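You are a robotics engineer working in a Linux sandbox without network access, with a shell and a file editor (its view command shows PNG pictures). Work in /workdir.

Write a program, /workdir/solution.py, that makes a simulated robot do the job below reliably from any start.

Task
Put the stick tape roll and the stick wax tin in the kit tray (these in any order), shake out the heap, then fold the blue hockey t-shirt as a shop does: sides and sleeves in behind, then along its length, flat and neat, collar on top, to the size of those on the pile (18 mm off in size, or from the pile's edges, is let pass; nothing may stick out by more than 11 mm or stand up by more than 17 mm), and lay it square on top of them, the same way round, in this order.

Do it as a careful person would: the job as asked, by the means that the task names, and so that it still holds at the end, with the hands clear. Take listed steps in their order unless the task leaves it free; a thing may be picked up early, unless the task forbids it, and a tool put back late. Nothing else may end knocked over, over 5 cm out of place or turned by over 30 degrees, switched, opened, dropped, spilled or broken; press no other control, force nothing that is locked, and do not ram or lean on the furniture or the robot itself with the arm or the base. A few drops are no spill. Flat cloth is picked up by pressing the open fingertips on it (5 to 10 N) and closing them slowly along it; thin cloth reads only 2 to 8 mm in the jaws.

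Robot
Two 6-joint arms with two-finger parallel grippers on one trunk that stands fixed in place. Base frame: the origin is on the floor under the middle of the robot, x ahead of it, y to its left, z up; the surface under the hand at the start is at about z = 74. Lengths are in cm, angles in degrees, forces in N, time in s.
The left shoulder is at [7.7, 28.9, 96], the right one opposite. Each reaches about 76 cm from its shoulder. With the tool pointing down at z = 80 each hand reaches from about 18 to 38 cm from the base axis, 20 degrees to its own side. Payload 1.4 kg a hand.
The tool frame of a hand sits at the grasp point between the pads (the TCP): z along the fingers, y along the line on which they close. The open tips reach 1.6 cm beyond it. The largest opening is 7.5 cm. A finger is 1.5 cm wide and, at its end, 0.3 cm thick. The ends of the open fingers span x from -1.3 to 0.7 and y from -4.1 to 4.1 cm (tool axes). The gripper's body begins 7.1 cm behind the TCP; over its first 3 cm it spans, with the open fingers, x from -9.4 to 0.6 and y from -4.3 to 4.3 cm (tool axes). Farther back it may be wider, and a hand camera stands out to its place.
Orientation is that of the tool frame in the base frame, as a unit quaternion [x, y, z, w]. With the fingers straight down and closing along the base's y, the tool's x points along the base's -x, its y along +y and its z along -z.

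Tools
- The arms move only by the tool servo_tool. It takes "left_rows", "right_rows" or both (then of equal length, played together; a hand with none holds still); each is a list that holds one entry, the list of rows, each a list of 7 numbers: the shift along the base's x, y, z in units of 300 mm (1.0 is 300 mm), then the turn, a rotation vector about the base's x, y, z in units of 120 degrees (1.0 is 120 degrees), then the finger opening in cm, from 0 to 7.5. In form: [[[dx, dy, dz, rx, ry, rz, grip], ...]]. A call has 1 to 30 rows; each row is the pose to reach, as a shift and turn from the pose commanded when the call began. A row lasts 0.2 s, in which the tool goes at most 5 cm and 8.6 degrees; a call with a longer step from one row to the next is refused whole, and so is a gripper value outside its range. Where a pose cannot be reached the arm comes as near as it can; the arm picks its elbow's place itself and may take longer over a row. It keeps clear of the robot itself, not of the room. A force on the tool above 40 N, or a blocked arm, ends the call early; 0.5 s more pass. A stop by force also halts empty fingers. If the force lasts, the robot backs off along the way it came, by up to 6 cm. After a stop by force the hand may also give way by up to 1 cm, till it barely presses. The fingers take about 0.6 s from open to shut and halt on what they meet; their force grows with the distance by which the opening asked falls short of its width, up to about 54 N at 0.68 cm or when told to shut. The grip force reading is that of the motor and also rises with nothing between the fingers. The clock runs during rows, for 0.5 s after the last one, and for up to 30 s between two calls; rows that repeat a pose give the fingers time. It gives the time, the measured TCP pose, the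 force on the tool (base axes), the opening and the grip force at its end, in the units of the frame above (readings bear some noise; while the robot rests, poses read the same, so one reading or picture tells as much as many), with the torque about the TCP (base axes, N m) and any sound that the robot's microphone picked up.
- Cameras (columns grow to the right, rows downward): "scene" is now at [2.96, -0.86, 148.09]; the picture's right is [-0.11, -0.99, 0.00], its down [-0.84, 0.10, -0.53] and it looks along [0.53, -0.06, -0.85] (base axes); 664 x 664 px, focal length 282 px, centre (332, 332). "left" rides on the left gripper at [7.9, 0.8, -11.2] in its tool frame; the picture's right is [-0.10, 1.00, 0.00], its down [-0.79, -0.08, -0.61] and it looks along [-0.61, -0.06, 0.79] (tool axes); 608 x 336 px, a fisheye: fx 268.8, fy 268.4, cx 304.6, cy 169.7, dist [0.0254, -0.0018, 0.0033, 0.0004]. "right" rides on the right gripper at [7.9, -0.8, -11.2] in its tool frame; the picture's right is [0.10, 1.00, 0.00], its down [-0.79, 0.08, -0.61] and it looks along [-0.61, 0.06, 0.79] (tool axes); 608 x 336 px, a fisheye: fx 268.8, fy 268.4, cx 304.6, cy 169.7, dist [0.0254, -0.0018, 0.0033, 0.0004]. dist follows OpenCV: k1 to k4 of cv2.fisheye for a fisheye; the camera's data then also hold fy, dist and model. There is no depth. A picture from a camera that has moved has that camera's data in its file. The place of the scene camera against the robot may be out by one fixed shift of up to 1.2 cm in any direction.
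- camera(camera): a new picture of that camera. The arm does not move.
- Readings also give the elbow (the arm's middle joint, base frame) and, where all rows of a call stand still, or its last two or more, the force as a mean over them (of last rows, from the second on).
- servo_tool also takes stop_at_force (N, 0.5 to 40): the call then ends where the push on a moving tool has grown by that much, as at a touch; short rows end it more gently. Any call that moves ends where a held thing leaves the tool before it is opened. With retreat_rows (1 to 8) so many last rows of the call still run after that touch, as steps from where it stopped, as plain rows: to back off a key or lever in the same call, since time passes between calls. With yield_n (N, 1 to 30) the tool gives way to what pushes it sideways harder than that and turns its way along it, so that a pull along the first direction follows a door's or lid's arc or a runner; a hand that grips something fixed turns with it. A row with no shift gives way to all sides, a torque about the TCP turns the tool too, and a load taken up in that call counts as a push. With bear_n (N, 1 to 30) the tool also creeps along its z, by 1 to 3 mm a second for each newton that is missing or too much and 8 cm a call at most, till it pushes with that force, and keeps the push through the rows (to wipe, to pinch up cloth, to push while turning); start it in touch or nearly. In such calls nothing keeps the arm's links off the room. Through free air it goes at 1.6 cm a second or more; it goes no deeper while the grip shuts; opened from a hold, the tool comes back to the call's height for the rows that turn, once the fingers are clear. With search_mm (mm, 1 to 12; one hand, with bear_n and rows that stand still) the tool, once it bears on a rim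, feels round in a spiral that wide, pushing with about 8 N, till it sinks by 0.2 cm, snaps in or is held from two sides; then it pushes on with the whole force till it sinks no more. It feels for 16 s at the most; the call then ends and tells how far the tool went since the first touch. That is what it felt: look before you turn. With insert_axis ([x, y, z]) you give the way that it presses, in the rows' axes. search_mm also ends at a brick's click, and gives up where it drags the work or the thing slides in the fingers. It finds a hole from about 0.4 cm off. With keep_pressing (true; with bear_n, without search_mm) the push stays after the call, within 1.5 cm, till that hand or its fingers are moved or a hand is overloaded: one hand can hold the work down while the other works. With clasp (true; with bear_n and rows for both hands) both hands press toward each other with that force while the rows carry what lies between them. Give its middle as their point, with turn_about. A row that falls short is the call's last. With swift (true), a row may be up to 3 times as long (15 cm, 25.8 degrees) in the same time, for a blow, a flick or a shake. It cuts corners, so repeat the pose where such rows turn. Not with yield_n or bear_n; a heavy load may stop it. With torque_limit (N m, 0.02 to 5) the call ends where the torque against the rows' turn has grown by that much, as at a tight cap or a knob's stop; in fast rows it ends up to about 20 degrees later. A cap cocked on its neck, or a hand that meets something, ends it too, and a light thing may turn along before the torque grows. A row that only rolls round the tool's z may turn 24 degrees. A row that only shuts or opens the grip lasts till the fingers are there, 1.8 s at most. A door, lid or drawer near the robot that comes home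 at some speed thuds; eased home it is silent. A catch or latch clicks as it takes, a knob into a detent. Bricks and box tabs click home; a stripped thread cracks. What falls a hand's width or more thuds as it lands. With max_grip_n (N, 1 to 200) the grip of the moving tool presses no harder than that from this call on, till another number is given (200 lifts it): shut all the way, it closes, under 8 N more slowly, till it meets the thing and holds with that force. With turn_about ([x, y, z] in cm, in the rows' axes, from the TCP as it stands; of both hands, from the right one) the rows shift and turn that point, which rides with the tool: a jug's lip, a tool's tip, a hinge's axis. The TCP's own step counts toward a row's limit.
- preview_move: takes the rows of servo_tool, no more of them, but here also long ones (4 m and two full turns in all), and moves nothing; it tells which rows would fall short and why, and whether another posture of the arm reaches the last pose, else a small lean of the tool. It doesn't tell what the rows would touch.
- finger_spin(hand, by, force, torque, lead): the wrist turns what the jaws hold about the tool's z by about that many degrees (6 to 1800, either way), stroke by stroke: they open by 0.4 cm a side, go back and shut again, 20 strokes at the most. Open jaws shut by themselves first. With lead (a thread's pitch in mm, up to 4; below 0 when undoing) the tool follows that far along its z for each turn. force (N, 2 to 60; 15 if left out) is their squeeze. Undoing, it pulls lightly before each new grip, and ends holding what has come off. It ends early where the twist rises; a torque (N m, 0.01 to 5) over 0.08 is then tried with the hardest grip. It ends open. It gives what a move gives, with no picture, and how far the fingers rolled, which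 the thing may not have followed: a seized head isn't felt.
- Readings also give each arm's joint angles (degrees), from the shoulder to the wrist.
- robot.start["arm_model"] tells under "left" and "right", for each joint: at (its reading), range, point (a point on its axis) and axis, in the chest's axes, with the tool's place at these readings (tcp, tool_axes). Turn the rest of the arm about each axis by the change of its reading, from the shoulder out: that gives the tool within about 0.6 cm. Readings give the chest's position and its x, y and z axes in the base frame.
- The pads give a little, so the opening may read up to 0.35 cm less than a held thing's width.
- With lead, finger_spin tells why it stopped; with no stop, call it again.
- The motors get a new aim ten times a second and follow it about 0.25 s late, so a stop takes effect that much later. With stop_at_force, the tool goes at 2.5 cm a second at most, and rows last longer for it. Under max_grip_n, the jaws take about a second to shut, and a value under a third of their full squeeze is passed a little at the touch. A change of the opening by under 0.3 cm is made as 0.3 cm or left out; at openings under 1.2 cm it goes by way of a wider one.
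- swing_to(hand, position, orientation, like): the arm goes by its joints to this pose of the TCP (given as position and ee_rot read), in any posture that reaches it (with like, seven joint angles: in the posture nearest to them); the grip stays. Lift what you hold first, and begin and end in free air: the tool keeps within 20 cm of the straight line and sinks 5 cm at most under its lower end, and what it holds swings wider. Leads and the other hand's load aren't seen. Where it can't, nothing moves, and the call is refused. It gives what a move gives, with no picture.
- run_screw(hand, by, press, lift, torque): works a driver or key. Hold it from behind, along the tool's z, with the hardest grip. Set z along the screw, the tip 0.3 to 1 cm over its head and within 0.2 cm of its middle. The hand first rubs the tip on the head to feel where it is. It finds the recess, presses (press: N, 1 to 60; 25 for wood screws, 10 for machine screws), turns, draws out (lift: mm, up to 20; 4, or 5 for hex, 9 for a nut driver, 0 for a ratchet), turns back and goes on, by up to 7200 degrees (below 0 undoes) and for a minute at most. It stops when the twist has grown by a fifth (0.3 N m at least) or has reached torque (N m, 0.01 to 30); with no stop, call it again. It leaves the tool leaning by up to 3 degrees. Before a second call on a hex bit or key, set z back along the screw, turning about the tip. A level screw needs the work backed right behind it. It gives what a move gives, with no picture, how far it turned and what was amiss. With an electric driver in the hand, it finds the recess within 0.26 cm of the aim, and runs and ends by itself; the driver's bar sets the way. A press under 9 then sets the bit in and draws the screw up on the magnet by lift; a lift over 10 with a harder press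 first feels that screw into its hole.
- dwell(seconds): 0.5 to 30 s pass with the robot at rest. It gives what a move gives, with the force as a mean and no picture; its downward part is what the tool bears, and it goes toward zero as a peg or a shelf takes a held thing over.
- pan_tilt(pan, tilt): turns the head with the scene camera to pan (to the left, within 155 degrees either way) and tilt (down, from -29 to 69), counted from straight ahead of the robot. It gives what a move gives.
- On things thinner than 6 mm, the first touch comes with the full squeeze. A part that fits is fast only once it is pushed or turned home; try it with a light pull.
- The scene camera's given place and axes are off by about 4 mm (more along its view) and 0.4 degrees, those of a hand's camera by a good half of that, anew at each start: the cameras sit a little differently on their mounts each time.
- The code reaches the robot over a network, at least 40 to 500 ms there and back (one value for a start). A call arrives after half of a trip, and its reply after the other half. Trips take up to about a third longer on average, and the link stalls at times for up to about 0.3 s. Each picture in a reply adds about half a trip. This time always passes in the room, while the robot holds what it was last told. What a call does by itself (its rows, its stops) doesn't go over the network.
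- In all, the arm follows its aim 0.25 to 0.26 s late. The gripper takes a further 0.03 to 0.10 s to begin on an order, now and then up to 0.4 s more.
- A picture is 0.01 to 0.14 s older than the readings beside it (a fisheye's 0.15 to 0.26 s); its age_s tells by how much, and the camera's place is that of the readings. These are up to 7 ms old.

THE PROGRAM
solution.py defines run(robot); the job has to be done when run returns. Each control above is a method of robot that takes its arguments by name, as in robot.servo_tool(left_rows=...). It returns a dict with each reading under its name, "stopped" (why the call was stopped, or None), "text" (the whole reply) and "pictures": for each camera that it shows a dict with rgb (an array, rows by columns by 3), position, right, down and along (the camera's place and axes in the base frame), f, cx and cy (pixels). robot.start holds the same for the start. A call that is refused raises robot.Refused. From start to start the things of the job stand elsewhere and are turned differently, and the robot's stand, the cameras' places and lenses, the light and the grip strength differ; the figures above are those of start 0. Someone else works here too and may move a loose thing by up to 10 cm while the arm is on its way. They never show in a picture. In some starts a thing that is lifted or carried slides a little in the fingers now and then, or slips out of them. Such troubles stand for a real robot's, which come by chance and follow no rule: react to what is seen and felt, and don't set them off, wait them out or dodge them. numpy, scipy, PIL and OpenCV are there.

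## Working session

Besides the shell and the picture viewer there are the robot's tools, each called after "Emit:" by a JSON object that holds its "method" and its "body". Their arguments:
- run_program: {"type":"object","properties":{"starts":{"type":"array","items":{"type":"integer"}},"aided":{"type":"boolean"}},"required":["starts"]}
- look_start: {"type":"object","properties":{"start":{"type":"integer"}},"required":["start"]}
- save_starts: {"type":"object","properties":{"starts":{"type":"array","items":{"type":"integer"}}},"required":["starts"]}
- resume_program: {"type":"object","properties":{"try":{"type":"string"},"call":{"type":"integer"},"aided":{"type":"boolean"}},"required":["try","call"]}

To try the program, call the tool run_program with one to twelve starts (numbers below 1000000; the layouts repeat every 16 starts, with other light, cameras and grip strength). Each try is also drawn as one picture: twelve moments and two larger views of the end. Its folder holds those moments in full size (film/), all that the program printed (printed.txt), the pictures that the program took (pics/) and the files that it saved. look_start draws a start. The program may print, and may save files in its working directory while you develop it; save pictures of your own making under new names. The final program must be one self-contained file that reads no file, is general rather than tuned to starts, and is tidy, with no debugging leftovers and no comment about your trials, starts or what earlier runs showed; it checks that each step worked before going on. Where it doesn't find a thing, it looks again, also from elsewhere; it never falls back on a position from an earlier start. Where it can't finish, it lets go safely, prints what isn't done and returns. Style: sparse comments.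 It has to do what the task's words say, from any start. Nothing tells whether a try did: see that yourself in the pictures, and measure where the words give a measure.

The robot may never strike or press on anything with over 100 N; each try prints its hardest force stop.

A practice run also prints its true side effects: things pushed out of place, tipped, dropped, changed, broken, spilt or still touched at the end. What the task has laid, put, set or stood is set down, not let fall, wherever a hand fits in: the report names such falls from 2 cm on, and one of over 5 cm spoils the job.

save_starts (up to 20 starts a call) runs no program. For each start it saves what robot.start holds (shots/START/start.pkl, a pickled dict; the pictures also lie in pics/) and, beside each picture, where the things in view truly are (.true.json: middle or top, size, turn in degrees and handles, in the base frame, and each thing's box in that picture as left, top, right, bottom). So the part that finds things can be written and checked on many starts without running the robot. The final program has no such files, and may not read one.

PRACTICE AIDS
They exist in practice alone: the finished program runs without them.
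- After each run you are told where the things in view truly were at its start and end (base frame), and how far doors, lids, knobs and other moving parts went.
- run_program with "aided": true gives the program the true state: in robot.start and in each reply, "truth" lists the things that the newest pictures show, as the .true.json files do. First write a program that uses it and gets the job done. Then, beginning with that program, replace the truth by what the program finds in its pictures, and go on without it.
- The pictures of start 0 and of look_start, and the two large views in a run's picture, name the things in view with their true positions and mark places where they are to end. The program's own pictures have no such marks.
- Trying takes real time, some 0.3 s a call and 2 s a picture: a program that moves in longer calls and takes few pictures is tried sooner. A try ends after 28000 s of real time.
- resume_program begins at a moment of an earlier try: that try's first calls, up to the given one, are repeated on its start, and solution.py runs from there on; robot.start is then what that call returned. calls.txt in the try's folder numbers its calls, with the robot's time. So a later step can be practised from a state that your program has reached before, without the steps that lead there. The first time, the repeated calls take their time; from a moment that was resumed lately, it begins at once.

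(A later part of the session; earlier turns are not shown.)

```bash
cd /workdir; cat dev_old1/e6.py; cat dev/all.py dev/util.py dev/show.py dev/fin.py dev/lg.sh; ls runs | tr '\n' ' '
```

```text
def fold_sides(A):
    oc = corners(A)[:, :2]
    hem = (oc[0] + oc[1]) / 2
    F = Frame(hem, heading(oc[4] - hem))
    h = 'right'
    for s in (-1, 1):
        grab(A, {h: (F(33, s * 23), F.yaw + s * 10)}, opening=3.5)
        t = tip_of(A, h)
        A.play({h: trace(A, h, arch(t, F(36, s * (22.0 - 23), t[2] + 1.2), 8.5), 2 * F.yaw - yaw_of(A.cmd[h][1]))})
        release(A, [h])
    for s in (-1, 1):
        held(A, 'sides')
        c = corners(A)[(s + 1) // 2, :2]
        if s * F.local(c)[1] > 7:
            grab(A, {h: (c + 1.5 * F.u - s * 0.8 * F.v, F.yaw)}, opening=3.5)
            t = tip_of(A, h)
            A.play({h: trace(A, h, arch(t, F(1.2, s * 4.0, t[2] + 1), 0.35 * abs(F.local(c)[1] - s * 4), 8))})
            release(A, [h])
    A.park()
    return oblong(blue_points(A, held(A, 'strip')), F.yaw)


def dubins_tow(T0, th0, T1, th1, r=12.0, step=2.5):
    """Right turn, straight, right turn for the trailing point; yields point and heading."""
    c0, c1 = T0 + r * dirv(th0 - 90), T1 + r * dirv(th1 - 90)
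    mid = heading(c1 - c0)
    out = []
    if th0 < mid:
        c0 = T0 + r * dirv(th0 + 90)
        d = np.linalg.norm(c1 - c0)
        mid = heading(c1 - c0) + math.degrees(math.asin(min(1, 2 * r / d)))
        out += [(c0 + r * dirv(a - 90), a) for a in np.linspace(th0, mid, int(abs(th0 - mid) / 7) + 2)]
    else:
        out += [(c0 + r * dirv(a + 90), a) for a in np.linspace(th0, mid, int(abs(th0 - mid) / 7) + 2)]
    a, b = out[-1][0], c1 + r * dirv(mid + 90)
    out += [(p, mid) for p in straight(a, b, int(np.linalg.norm(b - a) / step) + 1)]
    if abs(mid - th1) > 1:
        out += [(c1 + r * dirv(a + 90), a) for a in np.linspace(mid, th1, int(abs(th1 - mid) / 7) + 2)][1:]
    return out[1:]


def tow(A, yaw, edge_first):
    """yaw: where the collar points now, unwrapped so that the turn to the pile's is clockwise"""
    F, L, w = oblong(blue_points(A, held(A, 'packet'), TABLE + 1.2), yaw)
    W = np.median(w)
    centre = F(L / 2, 0)
    arm = np.array([0, -W / 2 + 1.0]) if edge_first else np.array([-L / 2 + 1.4, -W / 2 + 1.4])
    d = np.linalg.norm(arm)
    ell = d + 77 / d
    psi, pc = PSI[START % 16], np.array(PILE[START % 16])
    th0, th1 = F.yaw + heading(arm), psi + heading(arm)
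    pin = centre + d * dirv(th0)
    h = 'right'
    f = th0 + (90 if edge_first else 0)
    f = min((f, f + 180), key=lambda f: abs(wrap(f - radial(h, pin) - (30 if th0 - th1 > 90 else 0))))
    pitch = next(p for p in range(0, 40, 5) if margin(h, xyz(pin, 77), tool(f, p)) > 3 or p == 35)
    log('tow', pin, th0, th1, f, pitch)
    pinch(A, {h: (pin, tool(f, pitch))}, opening=5.5)
    path = dubins_tow(pin - ell * dirv(th0), th0, pc + (d - ell) * dirv(th1), th1)
    P = Frame(pc, psi)
    rows = []
    for T, th in path:
        p = T + ell * dirv(th)
        gap = np.linalg.norm(np.maximum(np.abs(P.local(p)) - [12.5, 11], 0))
        z = TABLE + 1.5 + (7.5 if edge_first else 5.0) * np.clip((14 - gap) / 9, 0, 1)
        rows.append((*tip_pose(h, xyz(p, z), tool(f + th - th0), 3), 0))
    for k, part in enumerate(np.array_split(np.arange(len(rows)), 4)):
        A.play({h: [rows[i] for i in part]})
        held(A, 'tow')
    glide(A, {h: ([xyz(p, TABLE + 5)], None)}, step=1.5)
    release(A, [h], 3.0)
    A.park()
    oblong(blue_points(A, held(A, 'end'), TABLE + 5), psi)


def length_a(A, F, L, w, low):
    E = A.edge
    spec = {h: (F(12, s * (w[2] / 2 - 1.2)), tool(F.yaw, 0)) for h, s in SIDE.items()}
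    spec['left'] = (spec['left'][0], tool(F.yaw - 15, pinch_pose('left', spec['left'][0], F.yaw - 15, slack=0)[2]))
    pinch(A, spec, opening=4)
    G = Frame([59 - L, -9], 0)
    rel = {h: F.local(tip_of(A, h)) for h in SIDE}
    glide(A, {h: ([G(*rel[h], TABLE + 1)], yaw_of(A.cmd[h][1]) - F.yaw) for h in SIDE}, step=2.5)
    release(A, list(SIDE))
    A.park()
    V = held(A, 'moved')
    pts = blue_points(A, V)
    F, L2, w = oblong(pts[pts[:, 0] > E + 2], 0)
    F = Frame(F(L2 - L, 0), F.yaw)
    grab(A, {h: (F(L - 2.0, s * (w[-1] / 2 - 1.3)), F.yaw) for h, s in SIDE.items()}, opening=4.5)
    b = {h: F.local(tip_of(A, h))[1] for h in SIDE}
    fwd = E + 1 - F.o[0]
    glide(A, {h: ([F(L - 2 + fwd * 0.5, b[h], TABLE + 6), F(L - 2 + fwd - 5, b[h], TABLE + 12)], None) for h in SIDE}, step=2.5)
    held(A, 'ahead')
    hem = F.local(corners(A)[:2].mean(0))[0]
    if low:
        way = [(hem + L - 16, 11), (hem + 22, 9), (hem + 8, 6), (hem + 1.8, 2.5)]
    else:
        way = [(hem + L / 2 + (L / 2 - 2) * math.cos(a), 2.5 + 19 * math.sin(a)) for a in np.radians(np.arange(45, 181, 15))]
    glide(A, {h: ([F(a, b[h], TABLE + z) for a, z in way], F.yaw) for h in SIDE}, step=3.5)
    release(A, list(SIDE))
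    A.park()
    return F.yaw + 180


def length_b(A, F, L, w, page):
    spec = {}
    for h, s in SIDE.items():
        p = F(1.4, s * (w[0] / 2 - 1.5))
        pp = pinch_pose(h, p, F.yaw - 15 * (s > 0), slack=0)
        spec[h] = (p, tool(pp[1], pp[2]))
    pinch(A, spec, opening=4.5)
    b = {h: F.local(tip_of(A, h))[1] for h in SIDE}
    left = np.clip(-9 - F.o[1], 0, 12) * 1.3
    glide(A, {h: ([F(2, b[h] + left * 0.6, TABLE + 8), F(0, b[h] + left, TABLE + 18)], None) for h in SIDE}, step=2.5)
    held(A, 'lifted')
    neck = corners(A)[4, :2]
    yaw = heading(neck - (tip_of(A, 'left') + tip_of(A, 'right'))[:2] / 2)
    F = Frame(neck - 48.4 * dirv(yaw), yaw)
    log('lifted', neck, yaw)
    way = [(24 + 22.3 * math.cos(a), 3 + 18 * math.sin(a)) for a in np.radians(np.arange(110, -1, -10))]
    glide(A, {h: ([F(a, b[h], TABLE + z) for a, z in way], F.yaw) for h in SIDE}, step=3.5)
    release(A, list(SIDE))
    A.park()
    F, L, w = oblong(blue_points(A, held(A, 'folded'), TABLE + 1.2), yaw)
    W = np.median(w)
    if page:
        spots = {'left': (1.4, -W / 2 + 1.4), 'right': (L - 1.8, -W / 2 + 1.4)}
        grab(A, {'left': (F(*spots['left']), F.yaw - 45), 'right': (F(*spots['right']), F.yaw + 20)}, opening=5.5)
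        a = {h: F.local(tip_of(A, h))[0] for h in SIDE}
        way = [(-W / 2 + 3, 10), (-W / 2, 18), (-W / 2 - 7, W + 1), (-W / 2 - 2, W - 6), (W / 2 - 8, 6), (W / 2 - 3, 2)]
        glide(A, {h: ([F(a[h] - 3 * min(i, 2), bb, TABLE + z) for i, (bb, z) in enumerate(way)], None) for h in SIDE}, step=3)
        release(A, list(SIDE))
        A.park()
        return F.yaw
    grab(A, {h: (F(1.4, s * (W / 2 - 1.4)), F.yaw - 15 * (s > 0)) for h, s in SIDE.items()}, opening=5.5)
    b = {h: F.local(tip_of(A, h))[1] for h in SIDE}
    G = Frame([A.edge + 2, -10], 0)
    glide(A, {h: ([F(4, b[h], TABLE + 12), F(6, b[h], TABLE + L + 2), G(0, b[h], TABLE + L + 2), G(20, b[h], TABLE + 6), G(28, b[h], TABLE + 2)], None) for h in SIDE}, step=3)
    release(A, list(SIDE))
    A.park()
    return 180


def side_hold(A):
    oc = corners(A)[:, :2]
    hem = (oc[0] + oc[1]) / 2
    F = Frame(hem, heading(oc[4] - hem))
    grab(A, {'left': (F(1.3, 17), F.yaw - 45), 'right': (F(36.3, 25.3), F.yaw + 20)})
    glide(A, {'left': ([np.array([34, 0, 100])], -45), 'right': ([np.array([50, -28, 105])], 0)})
    yc = -18
    L = stretch(A, 54, yc, 127, 30, 44, dz=7)
    held(A, 'side')
    F1 = 29
    yl, yr = yc + L / 2, yc - L / 2
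    glide(A, {'left': ([np.array([66, yl, 121])], None), 'right': ([np.array([70, yr, 129])], None)})
    glide(A, {'left': ([np.array([F1 + 4, yl, 85]), np.array([F1 - 4, yl, 79])], -30),
              'right': ([np.array([F1 + 2, yr, 92]), np.array([F1 - 7, yr, 86])], 0)})
    held(A, 'laid')
    yl = yl + 0.3
    glide(A, {'left': ([np.array([F1, yl, 80.5]), np.array([F1 + 4, yl, 79]), np.array([F1 + 6.5, yl, 75.5])], -30),
              'right': ([np.array([F1, yr, 87]), np.array([F1 + 9, yr, 83]), np.array([F1 + 14.5, yr, 76])], 0)}, step=2.5)
    release(A, list(SIDE))
    A.park()
    held(A, 'near fold')
    oc = corners(A)[:, :2]
    grab(A, {'left': (oc[0] + [-1.3, -1.3], -45), 'right': (oc[3] + [-3.3, 3.5], 0)})
    rows = {}
    for h in SIDE:
        t = tip_of(A, h)
        d = 6.3 if h == 'left' else 13.7
        rows[h] = trace(A, h, arch(t, t + [-2 * d, 0, 1.2], 0.7 * d))
    A.play(rows)
    release(A, list(SIDE))
    A.park()
    oblong(blue_points(A, held(A, 'strip')), -90)


def heap(A):
    E = A.edge
    V = A.scene()
    pile_y = GRID[blobs(V.plan('red', TABLE + 4))[0]][:, 1].max()
    pts = GRID[blobs(V.plan('blue', TABLE + 2))[0]]
    h = 'left' if START == 13 else 'right'
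    c = pts.mean(0)
    p = pts[np.argmax(np.linalg.norm(pts - c, axis=1) - 2 * np.maximum(np.linalg.norm(pts - base_of(h), axis=1) - 52, 0))]
    d = unit(p - c)
    grab(A, {h: (p - 2.5 * d, heading(d))}, opening=5, z=TABLE + 1)
    for it in range(2):
        s = SIDE[h]
        o = 'left' if h == 'right' else 'right'
        top = np.array([E + 11, -s * 20.0 - 4, 134])
        t = tip_of(A, h)
        A.play({h: trace(A, h, through([t, xyz(0.5 * (t + top), 112), top]), radial(h, top)), o: A.travel_rows(o, *A.park_pose(o))})
        shake(A, [h])
        end = np.array([E + 10, s * 34.0 - 4, 88])
        glide(A, {h: ([xyz(0.25 * top + 0.75 * end, 95), end], radial(h, end))})
        V = held(A, 'streak')
        pts = GRID[blobs(V.plan('blue', TABLE + 0.5))[0]]
        pts = pts[(pts[:, 0] > E) & (s * (pts[:, 1] - end[1]) < -8)]
        tail = pts[np.argmax(np.linalg.norm(pts - end[:2], axis=1))]
        d = unit(tail - pts[np.linalg.norm(pts - tail, axis=1) < 5].mean(0))
        log('tail', tail, d)
        grab(A, {o: (tail - 1.8 * d, heading(-d))}, opening=4)
        if it < 1:
            A.play({h: [(*A.cmd[h], 5.0)]})
            h = o
    yc = float(np.clip(pile_y + 25, -22, -16))
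    L = stretch(A, 52, yc, 118, 44, 64)
    held(A, 'both')
    glide(A, {h: ([np.array([68, yc + s * L / 2, 112]), np.array([E + 8, yc + s * L / 2, 81]), np.array([E + 3, yc + s * L / 2, 76])], 0) for h, s in SIDE.items()})
    release(A, list(SIDE))
    A.park()
    held(A, 'diag')


def run(robot):
    A = Arms(robot)
    A.park()
    A.last = robot.pan_tilt(pan=-18, tilt=55)
    V = A.scene()
    A.edge = find_edge(V)
    A.off = np.zeros(2)
    try:
        if shirt_truth(A)['lies_open'] < 0.9:
            return heap(A)
        pts = blue_points(A, V, TABLE + 0.3)
        oc = corners(A)[:, :2]
        hem = (oc[0] + oc[1]) / 2
        A.off = hem + 24.82 * unit(oc[4] - hem) - pts.mean(0)
        log('off', A.off)
        if START % 16 == 1:
            return side_hold(A)
        F, L, w = fold_sides(A)
        if START in (2, 11):
            tow(A, length_a(A, F, L, w, START == 2), START == 11)
        else:
            tow(A, length_b(A, F, L, w, START == 18), START == 18)
    except Exception:
        import traceback
        log(traceback.format_exc())
import os,sys
sys.path.insert(0,'/workdir/dev')
from util import *
__name__='lib'
for _f in os.environ.get('MODS','lib vis dbg').split():
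    exec(compile(open(f'/workdir/dev/{_f}.py').read(),_f+'.py','exec'))
def hand_pose(pic,side):
    """tool pose from the camera's"""
    s=1 if side=='left' else -1
    C=np.array([[-0.10*s,1,0],[-0.79,-0.08*s,-0.61],[-0.61,-0.06*s,0.79]]).T
    U,_,V=np.linalg.svd(C); C=U@V
    R=np.stack([pic['right'],pic['down'],pic['along']],1)@C.T
    return pic['position']-R@np.array([7.9,0.8*s,-11.2]),R
def truth0(i):
    return {t['name']:t for t in json.load(open(f'/workdir/shots/{i%16}/pics/000_scene.true.json'))['things']}
def plan_view(pic, z=TABLE, box=(10, 100, -105, 55), res=0.2):
    xs = np.arange(box[1], box[0], -res); ys = np.arange(box[3], box[2], -res)
    P = np.stack(np.broadcast_arrays(xs[:, None], ys[None, :], np.float64(z)), -1)
    V=View.__new__(View); V.pic=pic
    uv = V.pixel(P).astype(np.float32)
    return cv2.remap(pic['rgb'], uv[..., 0], uv[..., 1], cv2.INTER_CUBIC)
np.set_printoptions(precision=1,suppress=True,linewidth=180)
PARK={h:(xyz(base_of(h)+28*dirv(80*s),96),tool(80*s)) for h,s in SIDE.items()}
def parked(i): return load(sorted(glob.glob(f'/workdir/runs/00[45]_start{i%16}/pics/*scene.png'))[-1])
import json, glob, sys, numpy as np, cv2
from PIL import Image
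def load(path):
    d=json.load(open(path.replace('.png','.json')))
    d={k:(np.array(v) if isinstance(v,list) else v) for k,v in d.items()}
    d['rgb']=np.array(Image.open(path).convert('RGB'))
    return d
def sheet(ims, cols, path, labels=None, scale=1):
    h=max(i.shape[0] for i in ims); w=max(i.shape[1] for i in ims)
    rows=(len(ims)+cols-1)//cols
    W=np.zeros((rows*h,cols*w,3),np.uint8)
    for k,i in enumerate(ims):
        i=np.ascontiguousarray(i).copy()
        if i.ndim==2: i=np.dstack([i]*3)
        if labels: cv2.putText(i,str(labels[k]),(4,16),0,0.55,(255,0,255),2)
        W[k//cols*h:k//cols*h+i.shape[0],k%cols*w:k%cols*w+i.shape[1]]=i
    if scale!=1: W=cv2.resize(W,None,fx=scale,fy=scale,interpolation=cv2.INTER_AREA if scale<1 else cv2.INTER_CUBIC)
    Image.fromarray(W).save(path)
import sys
exec(open('/workdir/dev/all.py').read())
from util import *
import os
cols=int(sys.argv[1]); ims=[];labs=[]
box=eval(os.environ.get('BOX','(15,85,-65,15)')); res=float(os.environ.get('RES',0.25)); skip=int(os.environ.get('SKIP',1)); only=os.environ.get('ONLY','')
w=int((box[3]-box[2])/res)
for d in sys.argv[2:]:
    fs=[f for f in sorted(glob.glob(d+'/pics/*.png')) if '/000_' not in f and only in f.split('/')[-1]][skip:] if os.path.isdir(d) else [d]
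    if 'PICK' in os.environ: fs=[fs[i] for i in eval(os.environ['PICK']) if -len(fs)<=i<len(fs)]
    for f in fs:
        p=load(f)
        if 'scene' in f and 'RAW' in os.environ:
            x0,y0,x1,y1=eval(os.environ['RAW']); im=cv2.resize(p['rgb'][y0:y1,x0:x1],(w,w*(y1-y0)//(x1-x0)),interpolation=cv2.INTER_CUBIC)
        else:
            im=plan_view(p,z=float(os.environ.get('Z',74.3)),box=box,res=res) if 'scene' in f else cv2.resize(p['rgb'],(w,w*336//608),interpolation=cv2.INTER_AREA)
        ims.append(im); labs.append(f.split('start')[-1].split('/')[0]+' '+f.split('/')[-1][:-4])
    while os.path.isdir(d) and len(ims)%cols and 'FLOW' not in os.environ: ims.append(np.zeros((2,2,3),np.uint8)); labs.append('')
sheet(ims,cols,'/workdir/v/a.png',labs)
"""python3 dev/fin.py run_dirs... : last scene pictures round the pile, raw zoom and plan"""
import sys
exec(open('/workdir/dev/all.py').read())
ims=[];labs=[]
for d in sys.argv[1:]:
    fs=sorted(glob.glob(d+'/pics/*scene.png')); i=int(d.split('start')[-1].split('_')[0].strip('/'))
    P=find_pile(View(parked(i),arms=PARK))
    for f in [fs[k] for k in eval(os.environ.get('PICK','[-5,-4,-2,-1]'))]:
        p=load(f); V=View.__new__(View); V.pic=p
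        a,b=np.meshgrid(np.arange(19,-19,-0.125),np.arange(19,-19,-0.125),indexing='ij')
        uv=V.pixel(P(a,b,float(os.environ.get('H',5.3)))).astype(np.float32)
        im=cv2.remap(p['rgb'],uv[...,0],uv[...,1],cv2.INTER_CUBIC)
        cv2.rectangle(im,(int(152-10.2*8),int(152-11.7*8)),(int(152+10.2*8),int(152+11.7*8)),(0,255,0),1)
        ims.append(im); labs.append(d.split('/')[-1][:3]+' '+str(i)+' '+f.split('/')[-1][:3])
sheet(ims,int(os.environ.get('COLS',4)),'/workdir/v/a.png',labs)
#!/bin/bash
# dev/lg.sh RUN pattern starts...
r=$1; pat=$2; shift; shift
for s in "$@"; do echo "== $s $(grep real= /workdir/runs/${r}_start$s/log.txt | tail -1 | grep -oE 't=[0-9.]+ real=[0-9]+')"; grep -E "$pat" /workdir/runs/${r}_start$s/log.txt | sed -E 's/pos \[.*\] cmd.*F/F/; s/ +/ /g; s/([0-9]\.[0-9]{2})[0-9]+/\1/g; s/out of reach, approached as far as the arm can//' | cut -c1-${W:-140}; done
002_start1 003_start1 004_start0 004_start1 004_start2 004_start3 004_start4 004_start5 004_start6 004_start7 005_start10 005_start11 005_start12 005_start13 005_start14 005_start15 005_start8 005_start9 006_start2 006_start3 006_start4 006_start9 007_start1 007_start11 007_start15 007_start2 007_start4 007_start9 008_start0 008_start1 008_start10 008_start11 008_start13 008_start15 008_start18 008_start2 008_start3 008_start5 008_start6 008_start8 009_start1 009_start11 009_start18 009_start2 009_start27 009_start8 010_start2 010_start3 010_start4 011_start1 011_start11 011_start12 011_start2 012_start1 012_start11 012_start12 012_start2 013_start2 013_start3 013_start4 013_start9 014_start1 014_start11 014_start12 014_start2 015_start2 016_start2 017_start2 018_start2 019_start16 019_start17 019_start18 019_start19 019_start20 019_start21 019_start22 019_start23 019_start24 019_start25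 019_start26 019_start27 020_start11 020_start12 020_start15 020_start9 mock_start1 mock_start11 mock_start12 mock_start15 mock_start2 mock_start3 mock_start4 mock_start7 mock_start9 
```

```bash
cd /workdir; cat dev_old1/common.py; cat shots/0/pics/000_scene.true.json | head -120
```

```text
import os
START = int(os.getcwd().split('start')[-1].split('_')[0])
NAMES = ['hemR', 'hemL', 'slvL', 'slvR', 'neck']


def corners(A):
    sh = shirt_truth(A)
    return np.array(sh['own_corners'] + [sh['neck']])


def held(A, tag=''):
    V = A.scene()
    sh = shirt_truth(A)
    pts = corners(A)
    for h in SIDE:
        if A.grip[h] == 0:
            d = np.linalg.norm(pts - A.pos(h), axis=1)
            log('  HELD', tag, h, 'w', A.width(h), NAMES[d.argmin()], d.min().round(1))
    log('  PTS', tag, pts.round(0).astype(int).tolist(), 'open', sh['lies_open'], 'top', sh['top_z'])
    return V


def grab(A, spots, opening=4.0, z=TABLE):
    spec = {}
    for h, (p, f) in spots.items():
        pp = pinch_pose(h, p, f, slack=90) or (99, radial(h, p), 40)
        log('grab', h, p, f, pp)
        spec[h] = (p, tool(pp[1], pp[2]))
    pinch(A, spec, opening=opening, z=z)


def radial(h, p):
    return heading(np.asarray(p)[:2] - base_of(h))


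def stretch(A, x, yc, z, start, most, dz=0):
    pts = {h: np.array([x, yc + s * start / 2, z - s * dz / 2]) for h, s in SIDE.items()}
    glide(A, {h: ([xyz(0.5 * (tip_of(A, h) + p), 0.25 * tip_of(A, h)[2] + 0.75 * p[2]), p], radial(h, p)) for h, p in pts.items()})
    shake(A, SIDE)
    for h in SIDE: state(A, h, 'slack')
    glide(A, {h: ([np.array([x, yc + s * most / 2, z - s * dz / 2])], None) for h, s in SIDE.items()}, step=1.0, stop_at_force=9)
    for h in SIDE: state(A, h, 'taut')
    L = np.linalg.norm(tip_of(A, 'left') - tip_of(A, 'right'))
    log('TAUT', L, A.last['stopped'])
    return tip_of(A, 'left')[1] - tip_of(A, 'right')[1] - 2.0


PSI = {2: 17, 4: 17, 11: 0, 12: 24, 9: 2, 7: -18, 1: 27, 15: 12, 3: 5}
PILE = {1: (45.4, -72.9), 2: (44.4, -66.2), 3: (50.2, -67.1), 4: (43.6, -63.6), 11: (40.8, -61), 12: (48.1, -62.2), 15: (38.1, -81.1)}


class Frame:
    def __init__(self, origin, yaw):
        self.o, self.yaw, self.u, self.v = np.array(origin, float), yaw, dirv(yaw), dirv(yaw + 90)

    def __call__(self, a, b, z=None):
        p = self.o + a * self.u + b * self.v
        return p if z is None else xyz(p, z)

    def local(self, p):
        d = np.asarray(p)[..., :2] - self.o
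        return np.stack([d @ self.u, d @ self.v], -1)


def blue_points(A, V, z=TABLE + 0.6):
    return GRID[filled(blobs(V.plan('blue', z))[0])] + A.off


def oblong(pts, yaw):
    """Frame at the middle of the near end, length, and widths along it."""
    for _ in range(3):
        F = Frame(pts.mean(0), yaw)
        a, b = F.local(pts).T
        lo, hi = np.percentile(a, [1, 99])
        at = lo + (hi - lo) * np.linspace(0.12, 0.88, 9)
        sides = np.array([[b[np.abs(a - t) < 0.6].min(), b[np.abs(a - t) < 0.6].max()] for t in at])
        slope, mid = np.polyfit(at, sides.mean(1), 1)
        yaw += math.degrees(math.atan(slope))
    w = sides[:, 1] - sides[:, 0]
    ends = np.array([[a[np.abs(b - mid - t) < 0.6].min(), a[np.abs(b - mid - t) < 0.6].max()] for t in np.linspace(-0.35, 0.35, 7) * w.min()])
    lo, hi = np.median(ends, 0)
    log('  oblong', F(lo, mid), round(yaw, 1), 'L', round(hi - lo, 1), 'w', w.round(1))
    return Frame(F(lo, mid), yaw), hi - lo, w
{"time_s": 0.0, "things": [{"name": "stick tape roll", "centre": [41.2, 23.4, 75.2], "size": [5.7, 5.7, 2.5], "yaw": -72.0, "tilt": 0, "foot_top_z": [74.0, 76.5], "box": [223, 353, 245, 370]}, {"name": "tray", "top": [59.9, 3.8, 74.4], "size": [12.4, 17.4], "yaw": -76.0}, {"name": "stick wax tin", "centre": [41.3, -0.2, 75.2], "size": [5.0, 5.0, 2.5], "yaw": 177.0, "tilt": 0, "foot_top_z": [74.0, 76.5], "box": [308, 342, 325, 360]}, {"name": "blue hockey t-shirt", "centre": [45.1, -17.3, 77.2], "corners": [[48.3, -27.4, 74.9], [56.1, -8.7, 74.4], [41.5, -7.2, 74.8], [34.2, -19.0, 79.8]], "top_z": 83.4, "own_corners": [[42.8, -23.3, 74.1], [45.5, -16.2, 74.1], [55.3, -11.0, 74.1], [50.6, -23.6, 74.1]], "lies_open": 0.18, "neck": [56.7, -14.8, 74.3], "box": [335, 304, 405, 363]}, {"name": "kit tray", "centre":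 [59.9, 3.8, 75.7], "size": [13.0, 18.0, 3.5], "yaw": -76.0, "tilt": 0, "foot_top_z": [74.0, 77.5], "box": [274, 274, 327, 330]}]}
```

```bash
cd /workdir; for s in 0 5 6 8 10 13; do echo == $s; ls runs/008_start$s/pics | tr '\n' ' '; grep -E 'HELD|PTS|TAUT|tail' runs/008_start$s/log.txt | cut -c1-170; done; ONLY=scene RES=0.35 BOX="(15,85,-60,45)" python3 dev/show.py 5 runs/008_start0 runs/008_start5 runs/008_start6 runs/008_start8 runs/008_start10 runs/008_start13
```

```text
== 0
000_left.json 000_left.png 000_right.json 000_right.png 000_scene.json 000_scene.png 004_scene.json 004_scene.png 005_scene.json 005_scene.png 009_left.json 009_left.png 012_left.json 012_left.png 020_left.json 020_left.png 027_scene.json 027_scene.png 031_left.json 031_left.png 039_left.json 039_left.png 046_scene.json 046_scene.png 047_scene.json 047_scene.png 051_left.json 051_left.png 053_scene.json 053_scene.png 054_scene.json 054_scene.png 055_scene.json 055_scene.png 056_scene.json 056_scene.png 057_scene.json 057_scene.png 058_scene.json 058_scene.png 059_scene.json 059_scene.png 068_scene.json 068_scene.png 070_scene.json 070_scene.png   HELD hang right w 0.8 slvR 8.1
  PTS hang [[46, -1, 122], [44, 4, 115], [44, 6, 128], [47, 0, 134], [46, 3, 142]] open 0.08 top 145.1
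  HELD streak right w 0.76 slvR 9.5
  PTS streak [[40, -44, 79], [44, -36, 74], [47, -42, 80], [40, -46, 88], [49, -50, 91]] open 0.11 top 102.1
tail [ 44.   -33.25] [0.93 0.36]
    grab(A, {o: (tail - 2.2 * d, heading(-d))}, opening=4.5)
== 5
000_left.json 000_left.png 000_right.json 000_right.png 000_scene.json 000_scene.png 003_scene.json 003_scene.png 004_scene.json 004_scene.png 008_left.json 008_left.png 011_scene.json 011_scene.png 015_left.json 015_left.png 018_scene.json 018_scene.png 022_left.json 022_left.png 025_scene.json 025_scene.png 029_left.json 029_left.png 032_scene.json 032_scene.png 036_left.json 036_left.png 039_scene.json 039_scene.png 043_left.json 043_left.png 046_scene.json 046_scene.png 050_left.json 050_left.png 053_scene.json 053_scene.png 057_left.json 057_left.png 060_scene.json 060_scene.png 064_left.json 064_left.png 067_scene.json 067_scene.png 068_scene.json 068_scene.png 076_scene.json 076_scene.png 078_scene.json 078_scene.png 088_scene.json 088_scene.png 090_scene.json 090_scene.png 100_scene.json 100_scene.png 102_scene.json 102_scene.png 110_scene.json 110_scene.png 113_scene.json 113_scene.png 121_scene.json 121_scene.png 129_scene.json 129_scene.png 137_scene.json 137_scene.png 140_scene.json 140_scene.png   HELD hang right w 0.51 hemL 10.9
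  PTS hang [[41, -2, 119], [43, 1, 127], [45, -1, 110], [38, -3, 103], [41, 11, 107]] open 0.1 top 141.0
  HELD streak right w 0.5 hemL 15.8
  PTS streak [[31, -42, 81], [41, -47, 82], [45, -29, 74], [31, -32, 74], [42, -19, 74]] open 0.28 top 97.6
tail [ 46.   -17.75] [0.32 0.95]
  HELD hang left w 0.19 neck 3.2
  PTS hang [[39, -13, 85], [41, -8, 88], [37, -4, 113], [38, -2, 106], [39, -8, 133]] open 0.08 top 135.4
  HELD streak left w 0.18 neck 3.8
  PTS streak [[43, 1, 74], [42, 9, 75], [37, 34, 78], [36, 28, 74], [40, 36, 99]] open 0.25 top 101.7
tail [45.25  0.25] [ 0.19 -0.98]
  HELD hang right w 0.44 hemR 1.9
  PTS hang [[39, 1, 135], [41, -2, 119], [48, 0, 96], [33, 1, 106], [39, 6, 96]] open 0.1 top 140.5
  HELD streak right w 0.43 hemR 3.7
  PTS streak [[38, -42, 99], [42, -47, 80], [50, -24, 75], [38, -28, 74], [44, -15, 75]] open 0.25 top 103.5
tail [ 49.5 -13. ] [0.39 0.92]
TAUT 64.0 None
  HELD both left w 0.0 hemR 65.1
  HELD both right w 0.41 hemR 2.5
  PTS both [[47, -58, 119], [46, -63, 102], [53, -71, 80], [46, -55, 88], [53, -58, 79]] open 0.1 top 124.7
  HELD diag left w 0.0 hemR 63.3
  HELD diag right w 0.4 hemR 4.6
  PTS diag [[24, -58, 76], [45, -62, 78], [55, -68, 79], [58, -52, 75], [60, -56, 74]] open 0.28 top 83.1
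  PTS swapped [[34, -11, 75], [36, -29, 75], [41, -54, 76], [54, -36, 75], [56, -50, 74]] open 0.38 top 78.3
  HELD pick B left w 0.22 hemR 3.3
  PTS pick B [[32, -4, 78], [34, -27, 75], [41, -51, 76], [52, -32, 75], [55, -46, 74]] open 0.39 top 79.6
TAUT 37.04253265463187 stopped in row 10 (left hand): the force on the tool changed by as much as was asked; the commanded pose now lies on the row's line, as far along a
  HELD side left w 0.2 hemR 5.3
  HELD side right w 0.34 neck 11.9
  PTS side [[51, -8, 123], [51, -22, 106], [49, -45, 108], [55, -36, 108], [56, -44, 119]] open 0.17 top 132.8
  HELD laid left w 0.19 hemR 3.3
  HELD laid right w 0.33 neck 15.0
  PTS laid [[24, -9, 79], [36, -22, 74], [32, -43, 74], [36, -36, 74], [30, -45, 77]] open 0.28 top 88.7
== 6
000_left.json 000_left.png 000_right.json 000_right.png 000_scene.json 000_scene.png 003_scene.json 003_scene.png 004_scene.json 004_scene.png 008_left.json 008_left.png 011_scene.json 011_scene.png 015_left.json 015_left.png 018_scene.json 018_scene.png 022_left.json 022_left.png 025_scene.json 025_scene.png 029_left.json 029_left.png 032_scene.json 032_scene.png 036_left.json 036_left.png 039_scene.json 039_scene.png 043_left.json 043_left.png 046_scene.json 046_scene.png 050_left.json 050_left.png 053_scene.json 053_scene.png 057_left.json 057_left.png 060_scene.json 060_scene.png 064_left.json 064_left.png 067_scene.json 067_scene.png 068_scene.json 068_scene.png 077_scene.json 077_scene.png 079_scene.json 079_scene.png   HELD hang right w 0.62 slvL 3.6
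  PTS hang [[36, 9, 105], [36, 4, 107], [38, 0, 132], [41, 2, 119], [39, 2, 132]] open 0.09 top 142.0
  HELD streak right w 0.48 slvL 2.8
  PTS streak [[50, -17, 74], [44, -20, 74], [37, -40, 95], [39, -38, 74], [36, -39, 94]] open 0.19 top 98.0
tail [ 51.25 -16.75] [0.15 0.99]
    grab(A, {o: (tail - 2.2 * d, heading(-d))}, opening=4.5)
== 8
000_left.json 000_left.png 000_right.json 000_right.png 000_scene.json 000_scene.png 003_scene.json 003_scene.png 004_scene.json 004_scene.png 008_left.json 008_left.png 011_left.json 011_left.png 018_left.json 018_left.png 025_scene.json 025_scene.png 029_left.json 029_left.png 032_left.json 032_left.png 040_left.json 040_left.png 046_scene.json 046_scene.png 047_scene.json 047_scene.png 048_scene.json 048_scene.png 057_scene.json 057_scene.png 059_scene.json 059_scene.png 069_scene.json 069_scene.png 071_scene.json 071_scene.png 081_scene.json 081_scene.png 083_scene.json 083_scene.png 092_scene.json 092_scene.png 095_scene.json 095_scene.png 099_scene.json 099_scene.png 107_scene.json 107_scene.png 110_scene.json 110_scene.png   HELD hang right w 0.44 slvL 3.9
  PTS hang [[41, -4, 83], [44, 4, 96], [40, 3, 134], [43, 7, 102], [41, 3, 131]] open 0.08 top 136.5
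  HELD streak right w 0.44 slvL 3.7
  PTS streak [[41, -14, 74], [40, -17, 75], [39, -41, 93], [40, -27, 74], [38, -42, 90]] open 0.2 top 97.0
tail [31.   -9.75] [-0.41  0.91]
  HELD hang left w 0.48 hemL 9.1
  PTS hang [[37, 2, 129], [41, -1, 128], [45, -13, 97], [35, -2, 94], [33, -5, 94]] open 0.11 top 137.6
  HELD streak left w 0.44 hemL 13.2
  PTS streak [[32, 45, 86], [36, 43, 91], [50, 12, 74], [37, 15, 74], [35, 13, 74]] open 0.24 top 103.0
tail [35.75 10.25] [-0.28 -0.96]
  HELD hang right w 0.61 neck 2.6
  PTS hang [[36, 4, 92], [46, 3, 101], [44, -3, 124], [37, 1, 111], [39, 1, 134]] open 0.08 top 137.5
  HELD streak right w 0.41 neck 4.7
  PTS streak [[43, -13, 75], [42, -30, 74], [35, -45, 88], [36, -32, 75], [37, -41, 98]] open 0.18 top 103.4
tail [ 43.5 -12.5] [-0.09  1.  ]
TAUT 51.59989492513696 stopped in row 9 (right hand): the force on the tool changed by as much as was asked; the commanded pose now lies on the row's line, as far along a
  HELD both left w 0.34 hemR 1.0
  HELD both right w 0.41 neck 7.4
  PTS both [[46, 8, 121], [50, -14, 98], [52, -47, 108], [49, -18, 103], [47, -41, 115]] open 0.17 top 123.7
  HELD diag left w 0.34 hemR 1.0
  HELD diag right w 0.41 neck 6.3
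  PTS diag [[24, 5, 79], [49, -13, 75], [34, -48, 74], [44, -18, 74], [27, -41, 74]] open 0.42 top 79.9
  HELD pick B left w 0.31 hemR 0.9
  PTS pick B [[24, 6, 79], [26, 11, 46], [30, 3, 22], [26, -2, 42], [29, 9, 30]] open 0.08 top 79.2
TAUT 44.40720662234904 None
  HELD side left w 0.31 hemR 0.9
  HELD side right w 0.0 hemR 44.8
  PTS side [[52, 6, 124], [49, 9, 94], [55, 1, 74], [51, 12, 89], [53, 7, 79]] open 0.08 top 126.8
  HELD laid left w 0.31 hemR 1.1
  HELD laid right w 0.0 hemR 43.0
  PTS laid [[23, 5, 81], [52, 8, 74], [61, -3, 74], [55, 12, 76], [60, 4, 77]] open 0.3 top 81.3
== 10
000_left.json 000_left.png 000_right.json 000_right.png 000_scene.json 000_scene.png 004_scene.json 004_scene.png 005_scene.json 005_scene.png 009_left.json 009_left.png 016_left.json 016_left.png 023_scene.json 023_scene.png 027_left.json 027_left.png 030_left.json 030_left.png 038_left.json 038_left.png 044_scene.json 044_scene.png 045_scene.json 045_scene.png 046_scene.json 046_scene.png == 13
000_left.json 000_left.png 000_right.json 000_right.png 000_scene.json 000_scene.png 003_scene.json 003_scene.png 004_scene.json 004_scene.png 008_left.json 008_left.png 016_left.json 016_left.png 022_scene.json 022_scene.png 026_left.json 026_left.png 033_left.json 033_left.png 040_scene.json 040_scene.png 041_scene.json 041_scene.png 042_scene.json 042_scene.png 051_scene.json 051_scene.png 053_scene.json 053_scene.png 064_scene.json 064_scene.png 066_scene.json 066_scene.png 077_scene.json 077_scene.png 079_scene.json 079_scene.png 089_scene.json 089_scene.png 092_scene.json 092_scene.png 096_scene.json 096_scene.png 104_scene.json 104_scene.png 107_scene.json 107_scene.png   HELD hang right w 0.49 neck 10.4
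  PTS hang [[40, -8, 102], [44, 2, 104], [40, 5, 118], [47, -1, 114], [36, 8, 131]] open 0.1 top 137.8
  HELD streak right w 0.46 neck 12.8
  PTS streak [[36, -28, 74], [44, -25, 75], [38, -35, 79], [39, -40, 74], [45, -35, 87]] open 0.17 top 97.4
tail [ 36.25 -23.5 ] [-0.1   0.99]
  HELD hang left w 0.37 hemL 2.9
  PTS hang [[43, -1, 113], [38, -3, 133], [43, 1, 100], [35, -11, 88], [41, -8, 92]] open 0.12 top 137.5
  HELD streak left w 0.36 hemL 7.4
  PTS streak [[38, 41, 78], [37, 40, 96], [46, 23, 74], [36, 12, 74], [43, 11, 75]] open 0.26 top 102.6
tail [38.75  3.75] [ 0.04 -1.  ]
  HELD hang right w 0.41 slvR 11.3
  PTS hang [[40, 0, 96], [41, 9, 86], [40, -3, 97], [36, 1, 124], [35, -1, 124]] open 0.12 top 135.8
  HELD streak right w 0.39 slvR 12.7
  PTS streak [[38, -20, 74], [49, -10, 74], [34, -23, 76], [34, -36, 92], [33, -39, 90]] open 0.24 top 102.1
tail [ 48.75 -10.25] [0.64 0.77]
TAUT 57.451694488293604 stopped in row 10 (left hand): the force on the tool changed by as much as was asked; the commanded pose now lies on the row's line, as far along 
  HELD both left w 0.31 hemL 1.8
  HELD both right w 0.42 slvR 12.4
  PTS both [[44, -18, 101], [46, 3, 120], [53, -21, 96], [49, -51, 109], [50, -46, 108]] open 0.18 top 121.9
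  HELD diag left w 0.31 hemL 1.8
  HELD diag right w 0.37 slvR 7.4
  PTS diag [[38, -17, 75], [24, 2, 78], [50, -24, 75], [26, -51, 73], [33, -47, 74]] open 0.46 top 79.6
  HELD pick B left w 0.31 hemL 1.8
  PTS pick B [[27, 9, 49], [24, 3, 78], [26, 7, 38], [23, -5, 23], [26, 7, 29]] open 0.12 top 79.5
TAUT 44.40720662234904 None
  HELD side left w 0.29 hemL 1.8
  HELD side right w 0.0 hemL 44.4
  PTS side [[53, 5, 96], [52, -1, 124], [53, 1, 86], [53, -18, 74], [59, 3, 77]] open 0.14 top 125.8
  HELD laid left w 0.27 hemL 2.1
  HELD laid right w 0.0 hemL 44.2
  PTS laid [[43, -1, 74], [23, -1, 80], [51, 0, 74], [70, -18, 74], [68, 5, 76]] open 0.45 top 81.5
```

View /workdir/v/a.png

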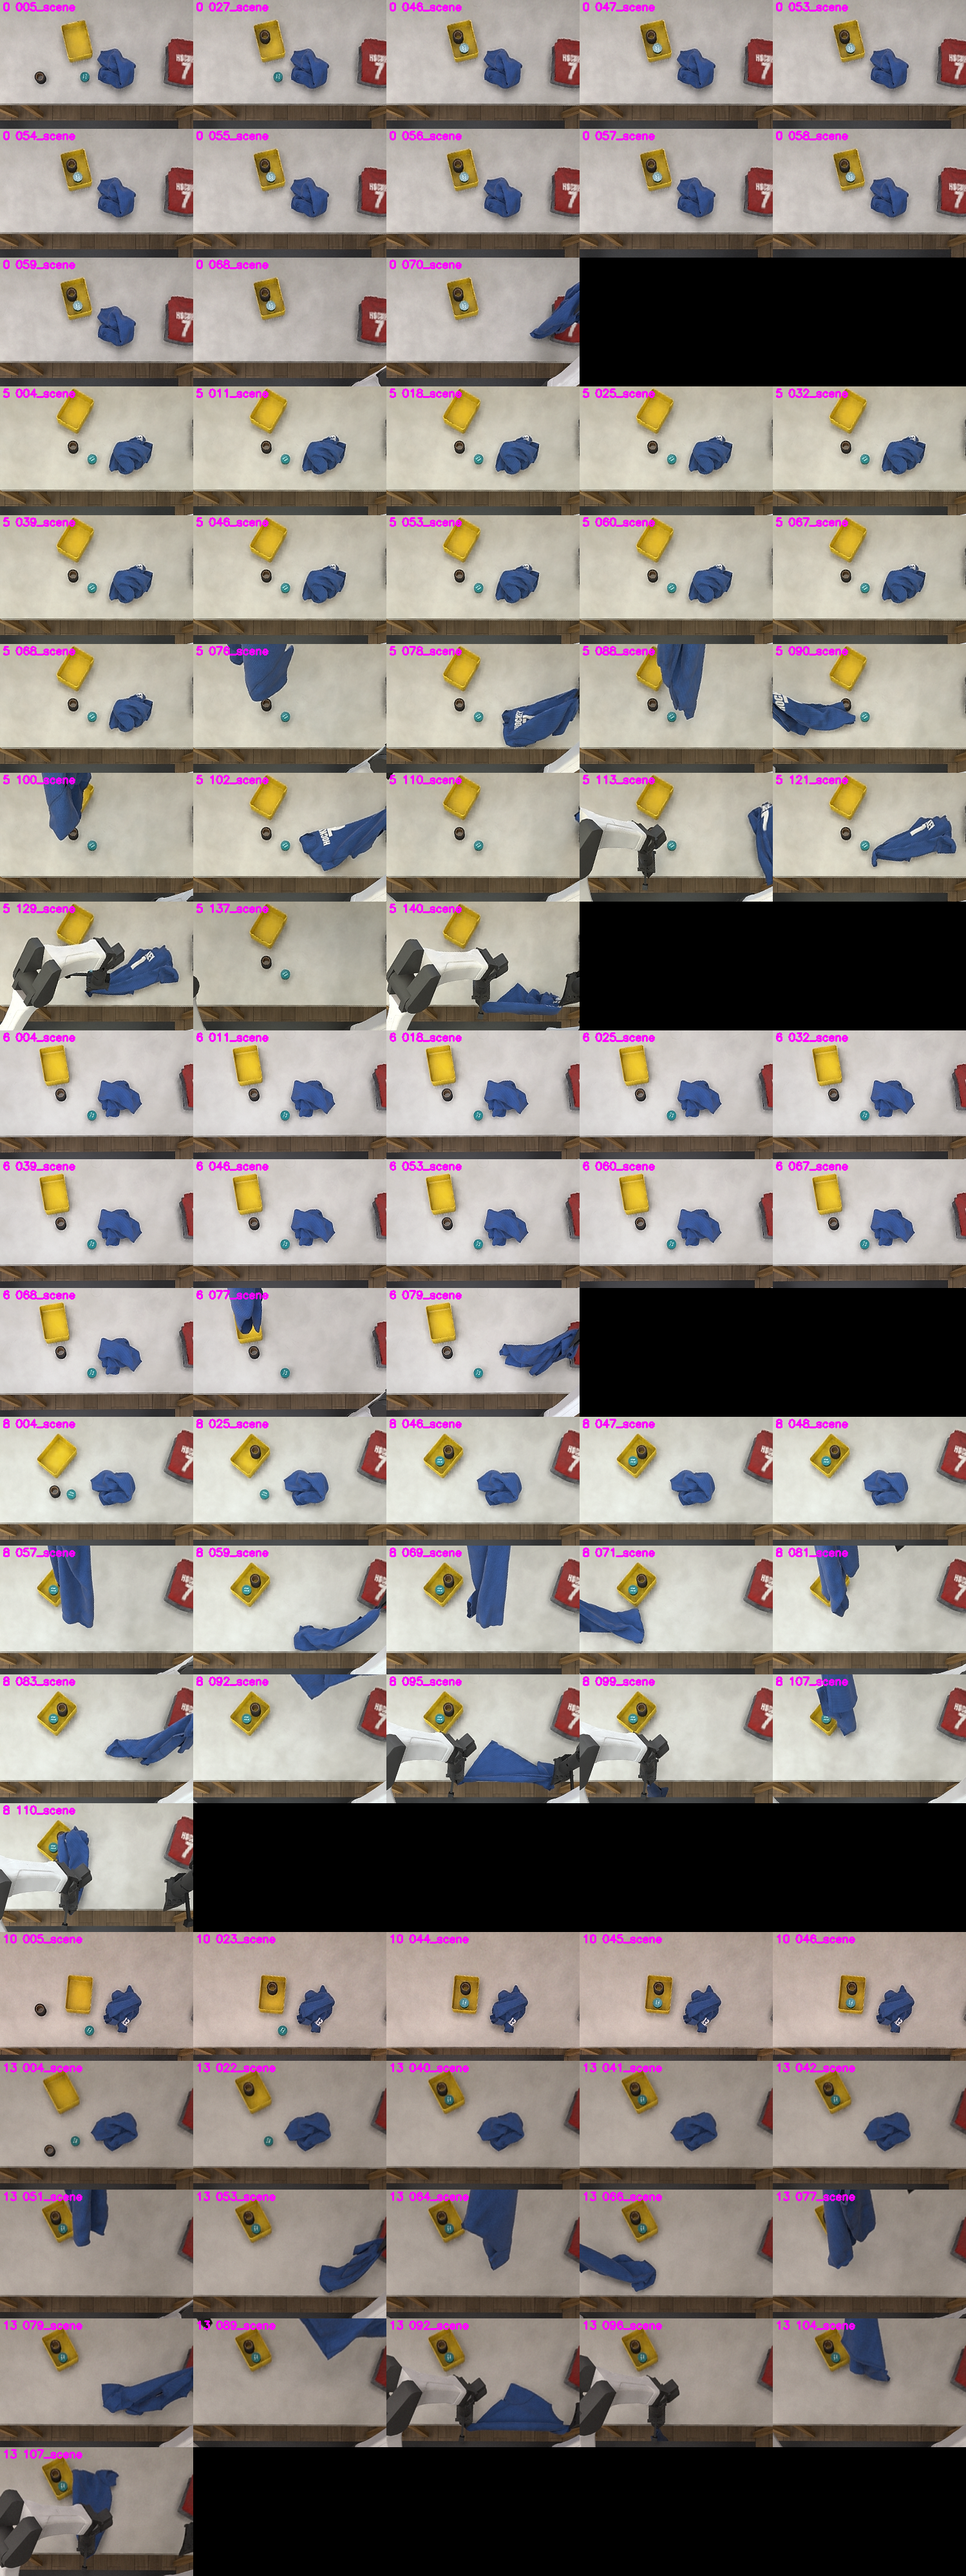

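```bash
cd /workdir; for s in 1 8; do echo == $s; grep -E 'HELD|PTS|TAUT|tail|oblong' runs/009_start$s/log.txt | cut -c1-170; done; FLOW=1 ONLY=scene RES=0.25 BOX="(12,85,-62,30)" python3 dev/show.py 4 runs/009_start1 runs/009_start8 runs/008_start8/pics/095_scene.png runs/008_start13/pics/092_scene.png
```

```text
== 1
TAUT 44.553338819890925 None
  HELD side left w 0.0 slvL 51.7
  HELD side right w 0.0 slvR 60.9
  PTS side [[26, -47, 74], [26, -11, 74], [65, -2, 74], [65, -57, 74], [75, -29, 74]] open 1.0 top 74.7
  HELD laid left w 0.0 hemL 15.5
  HELD laid right w 0.0 hemR 16.9
  PTS laid [[26, -47, 74], [26, -11, 74], [65, -2, 74], [65, -57, 74], [75, -29, 74]] open 1.0 top 74.7
  PTS near fold [[26, -47, 74], [26, -11, 74], [65, -2, 74], [65, -57, 74], [75, -29, 74]] open 1.0 top 74.7
  PTS strip [[26, -48, 74], [27, -11, 74], [64, -2, 74], [65, -57, 74], [75, -29, 74]] open 1.0 top 74.9
  oblong [ 49.77 -11.86] -90.1 L 35.8 w [43.  44.8 47.  47.7 47.3 48.5 46.7 45.3 43.3]
== 8
  HELD streak right w 0.71 slvL 2.4
  PTS streak [[39, 2, 75], [42, -8, 76], [38, -38, 89], [44, -17, 74], [37, -38, 86]] open 0.25 top 91.5
tail [38.5  3. ] [0.35 0.94]
  HELD streak left w 0.27 hemR 1.9
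  PTS streak [[36, 29, 89], [42, 30, 80], [42, -8, 76], [42, 3, 77], [30, -6, 74]] open 0.27 top 91.1
tail [ 30.75 -10.75] [-0.56 -0.83]
TAUT 53.13748831577546 stopped in row 9 (right hand): the force on the tool changed by as much as was asked; the commanded pose now lies on the row's line, as far along a
  HELD both left w 0.27 hemR 1.9
  HELD both right w 0.37 neck 6.1
  PTS both [[50, 8, 118], [56, -10, 99], [58, -42, 101], [54, -20, 101], [55, -44, 114]] open 0.16 top 121.8
  PTS diag [[30, 7, 75], [56, -10, 74], [50, -45, 74], [52, -21, 75], [33, -42, 74]] open 0.51 top 77.6
```

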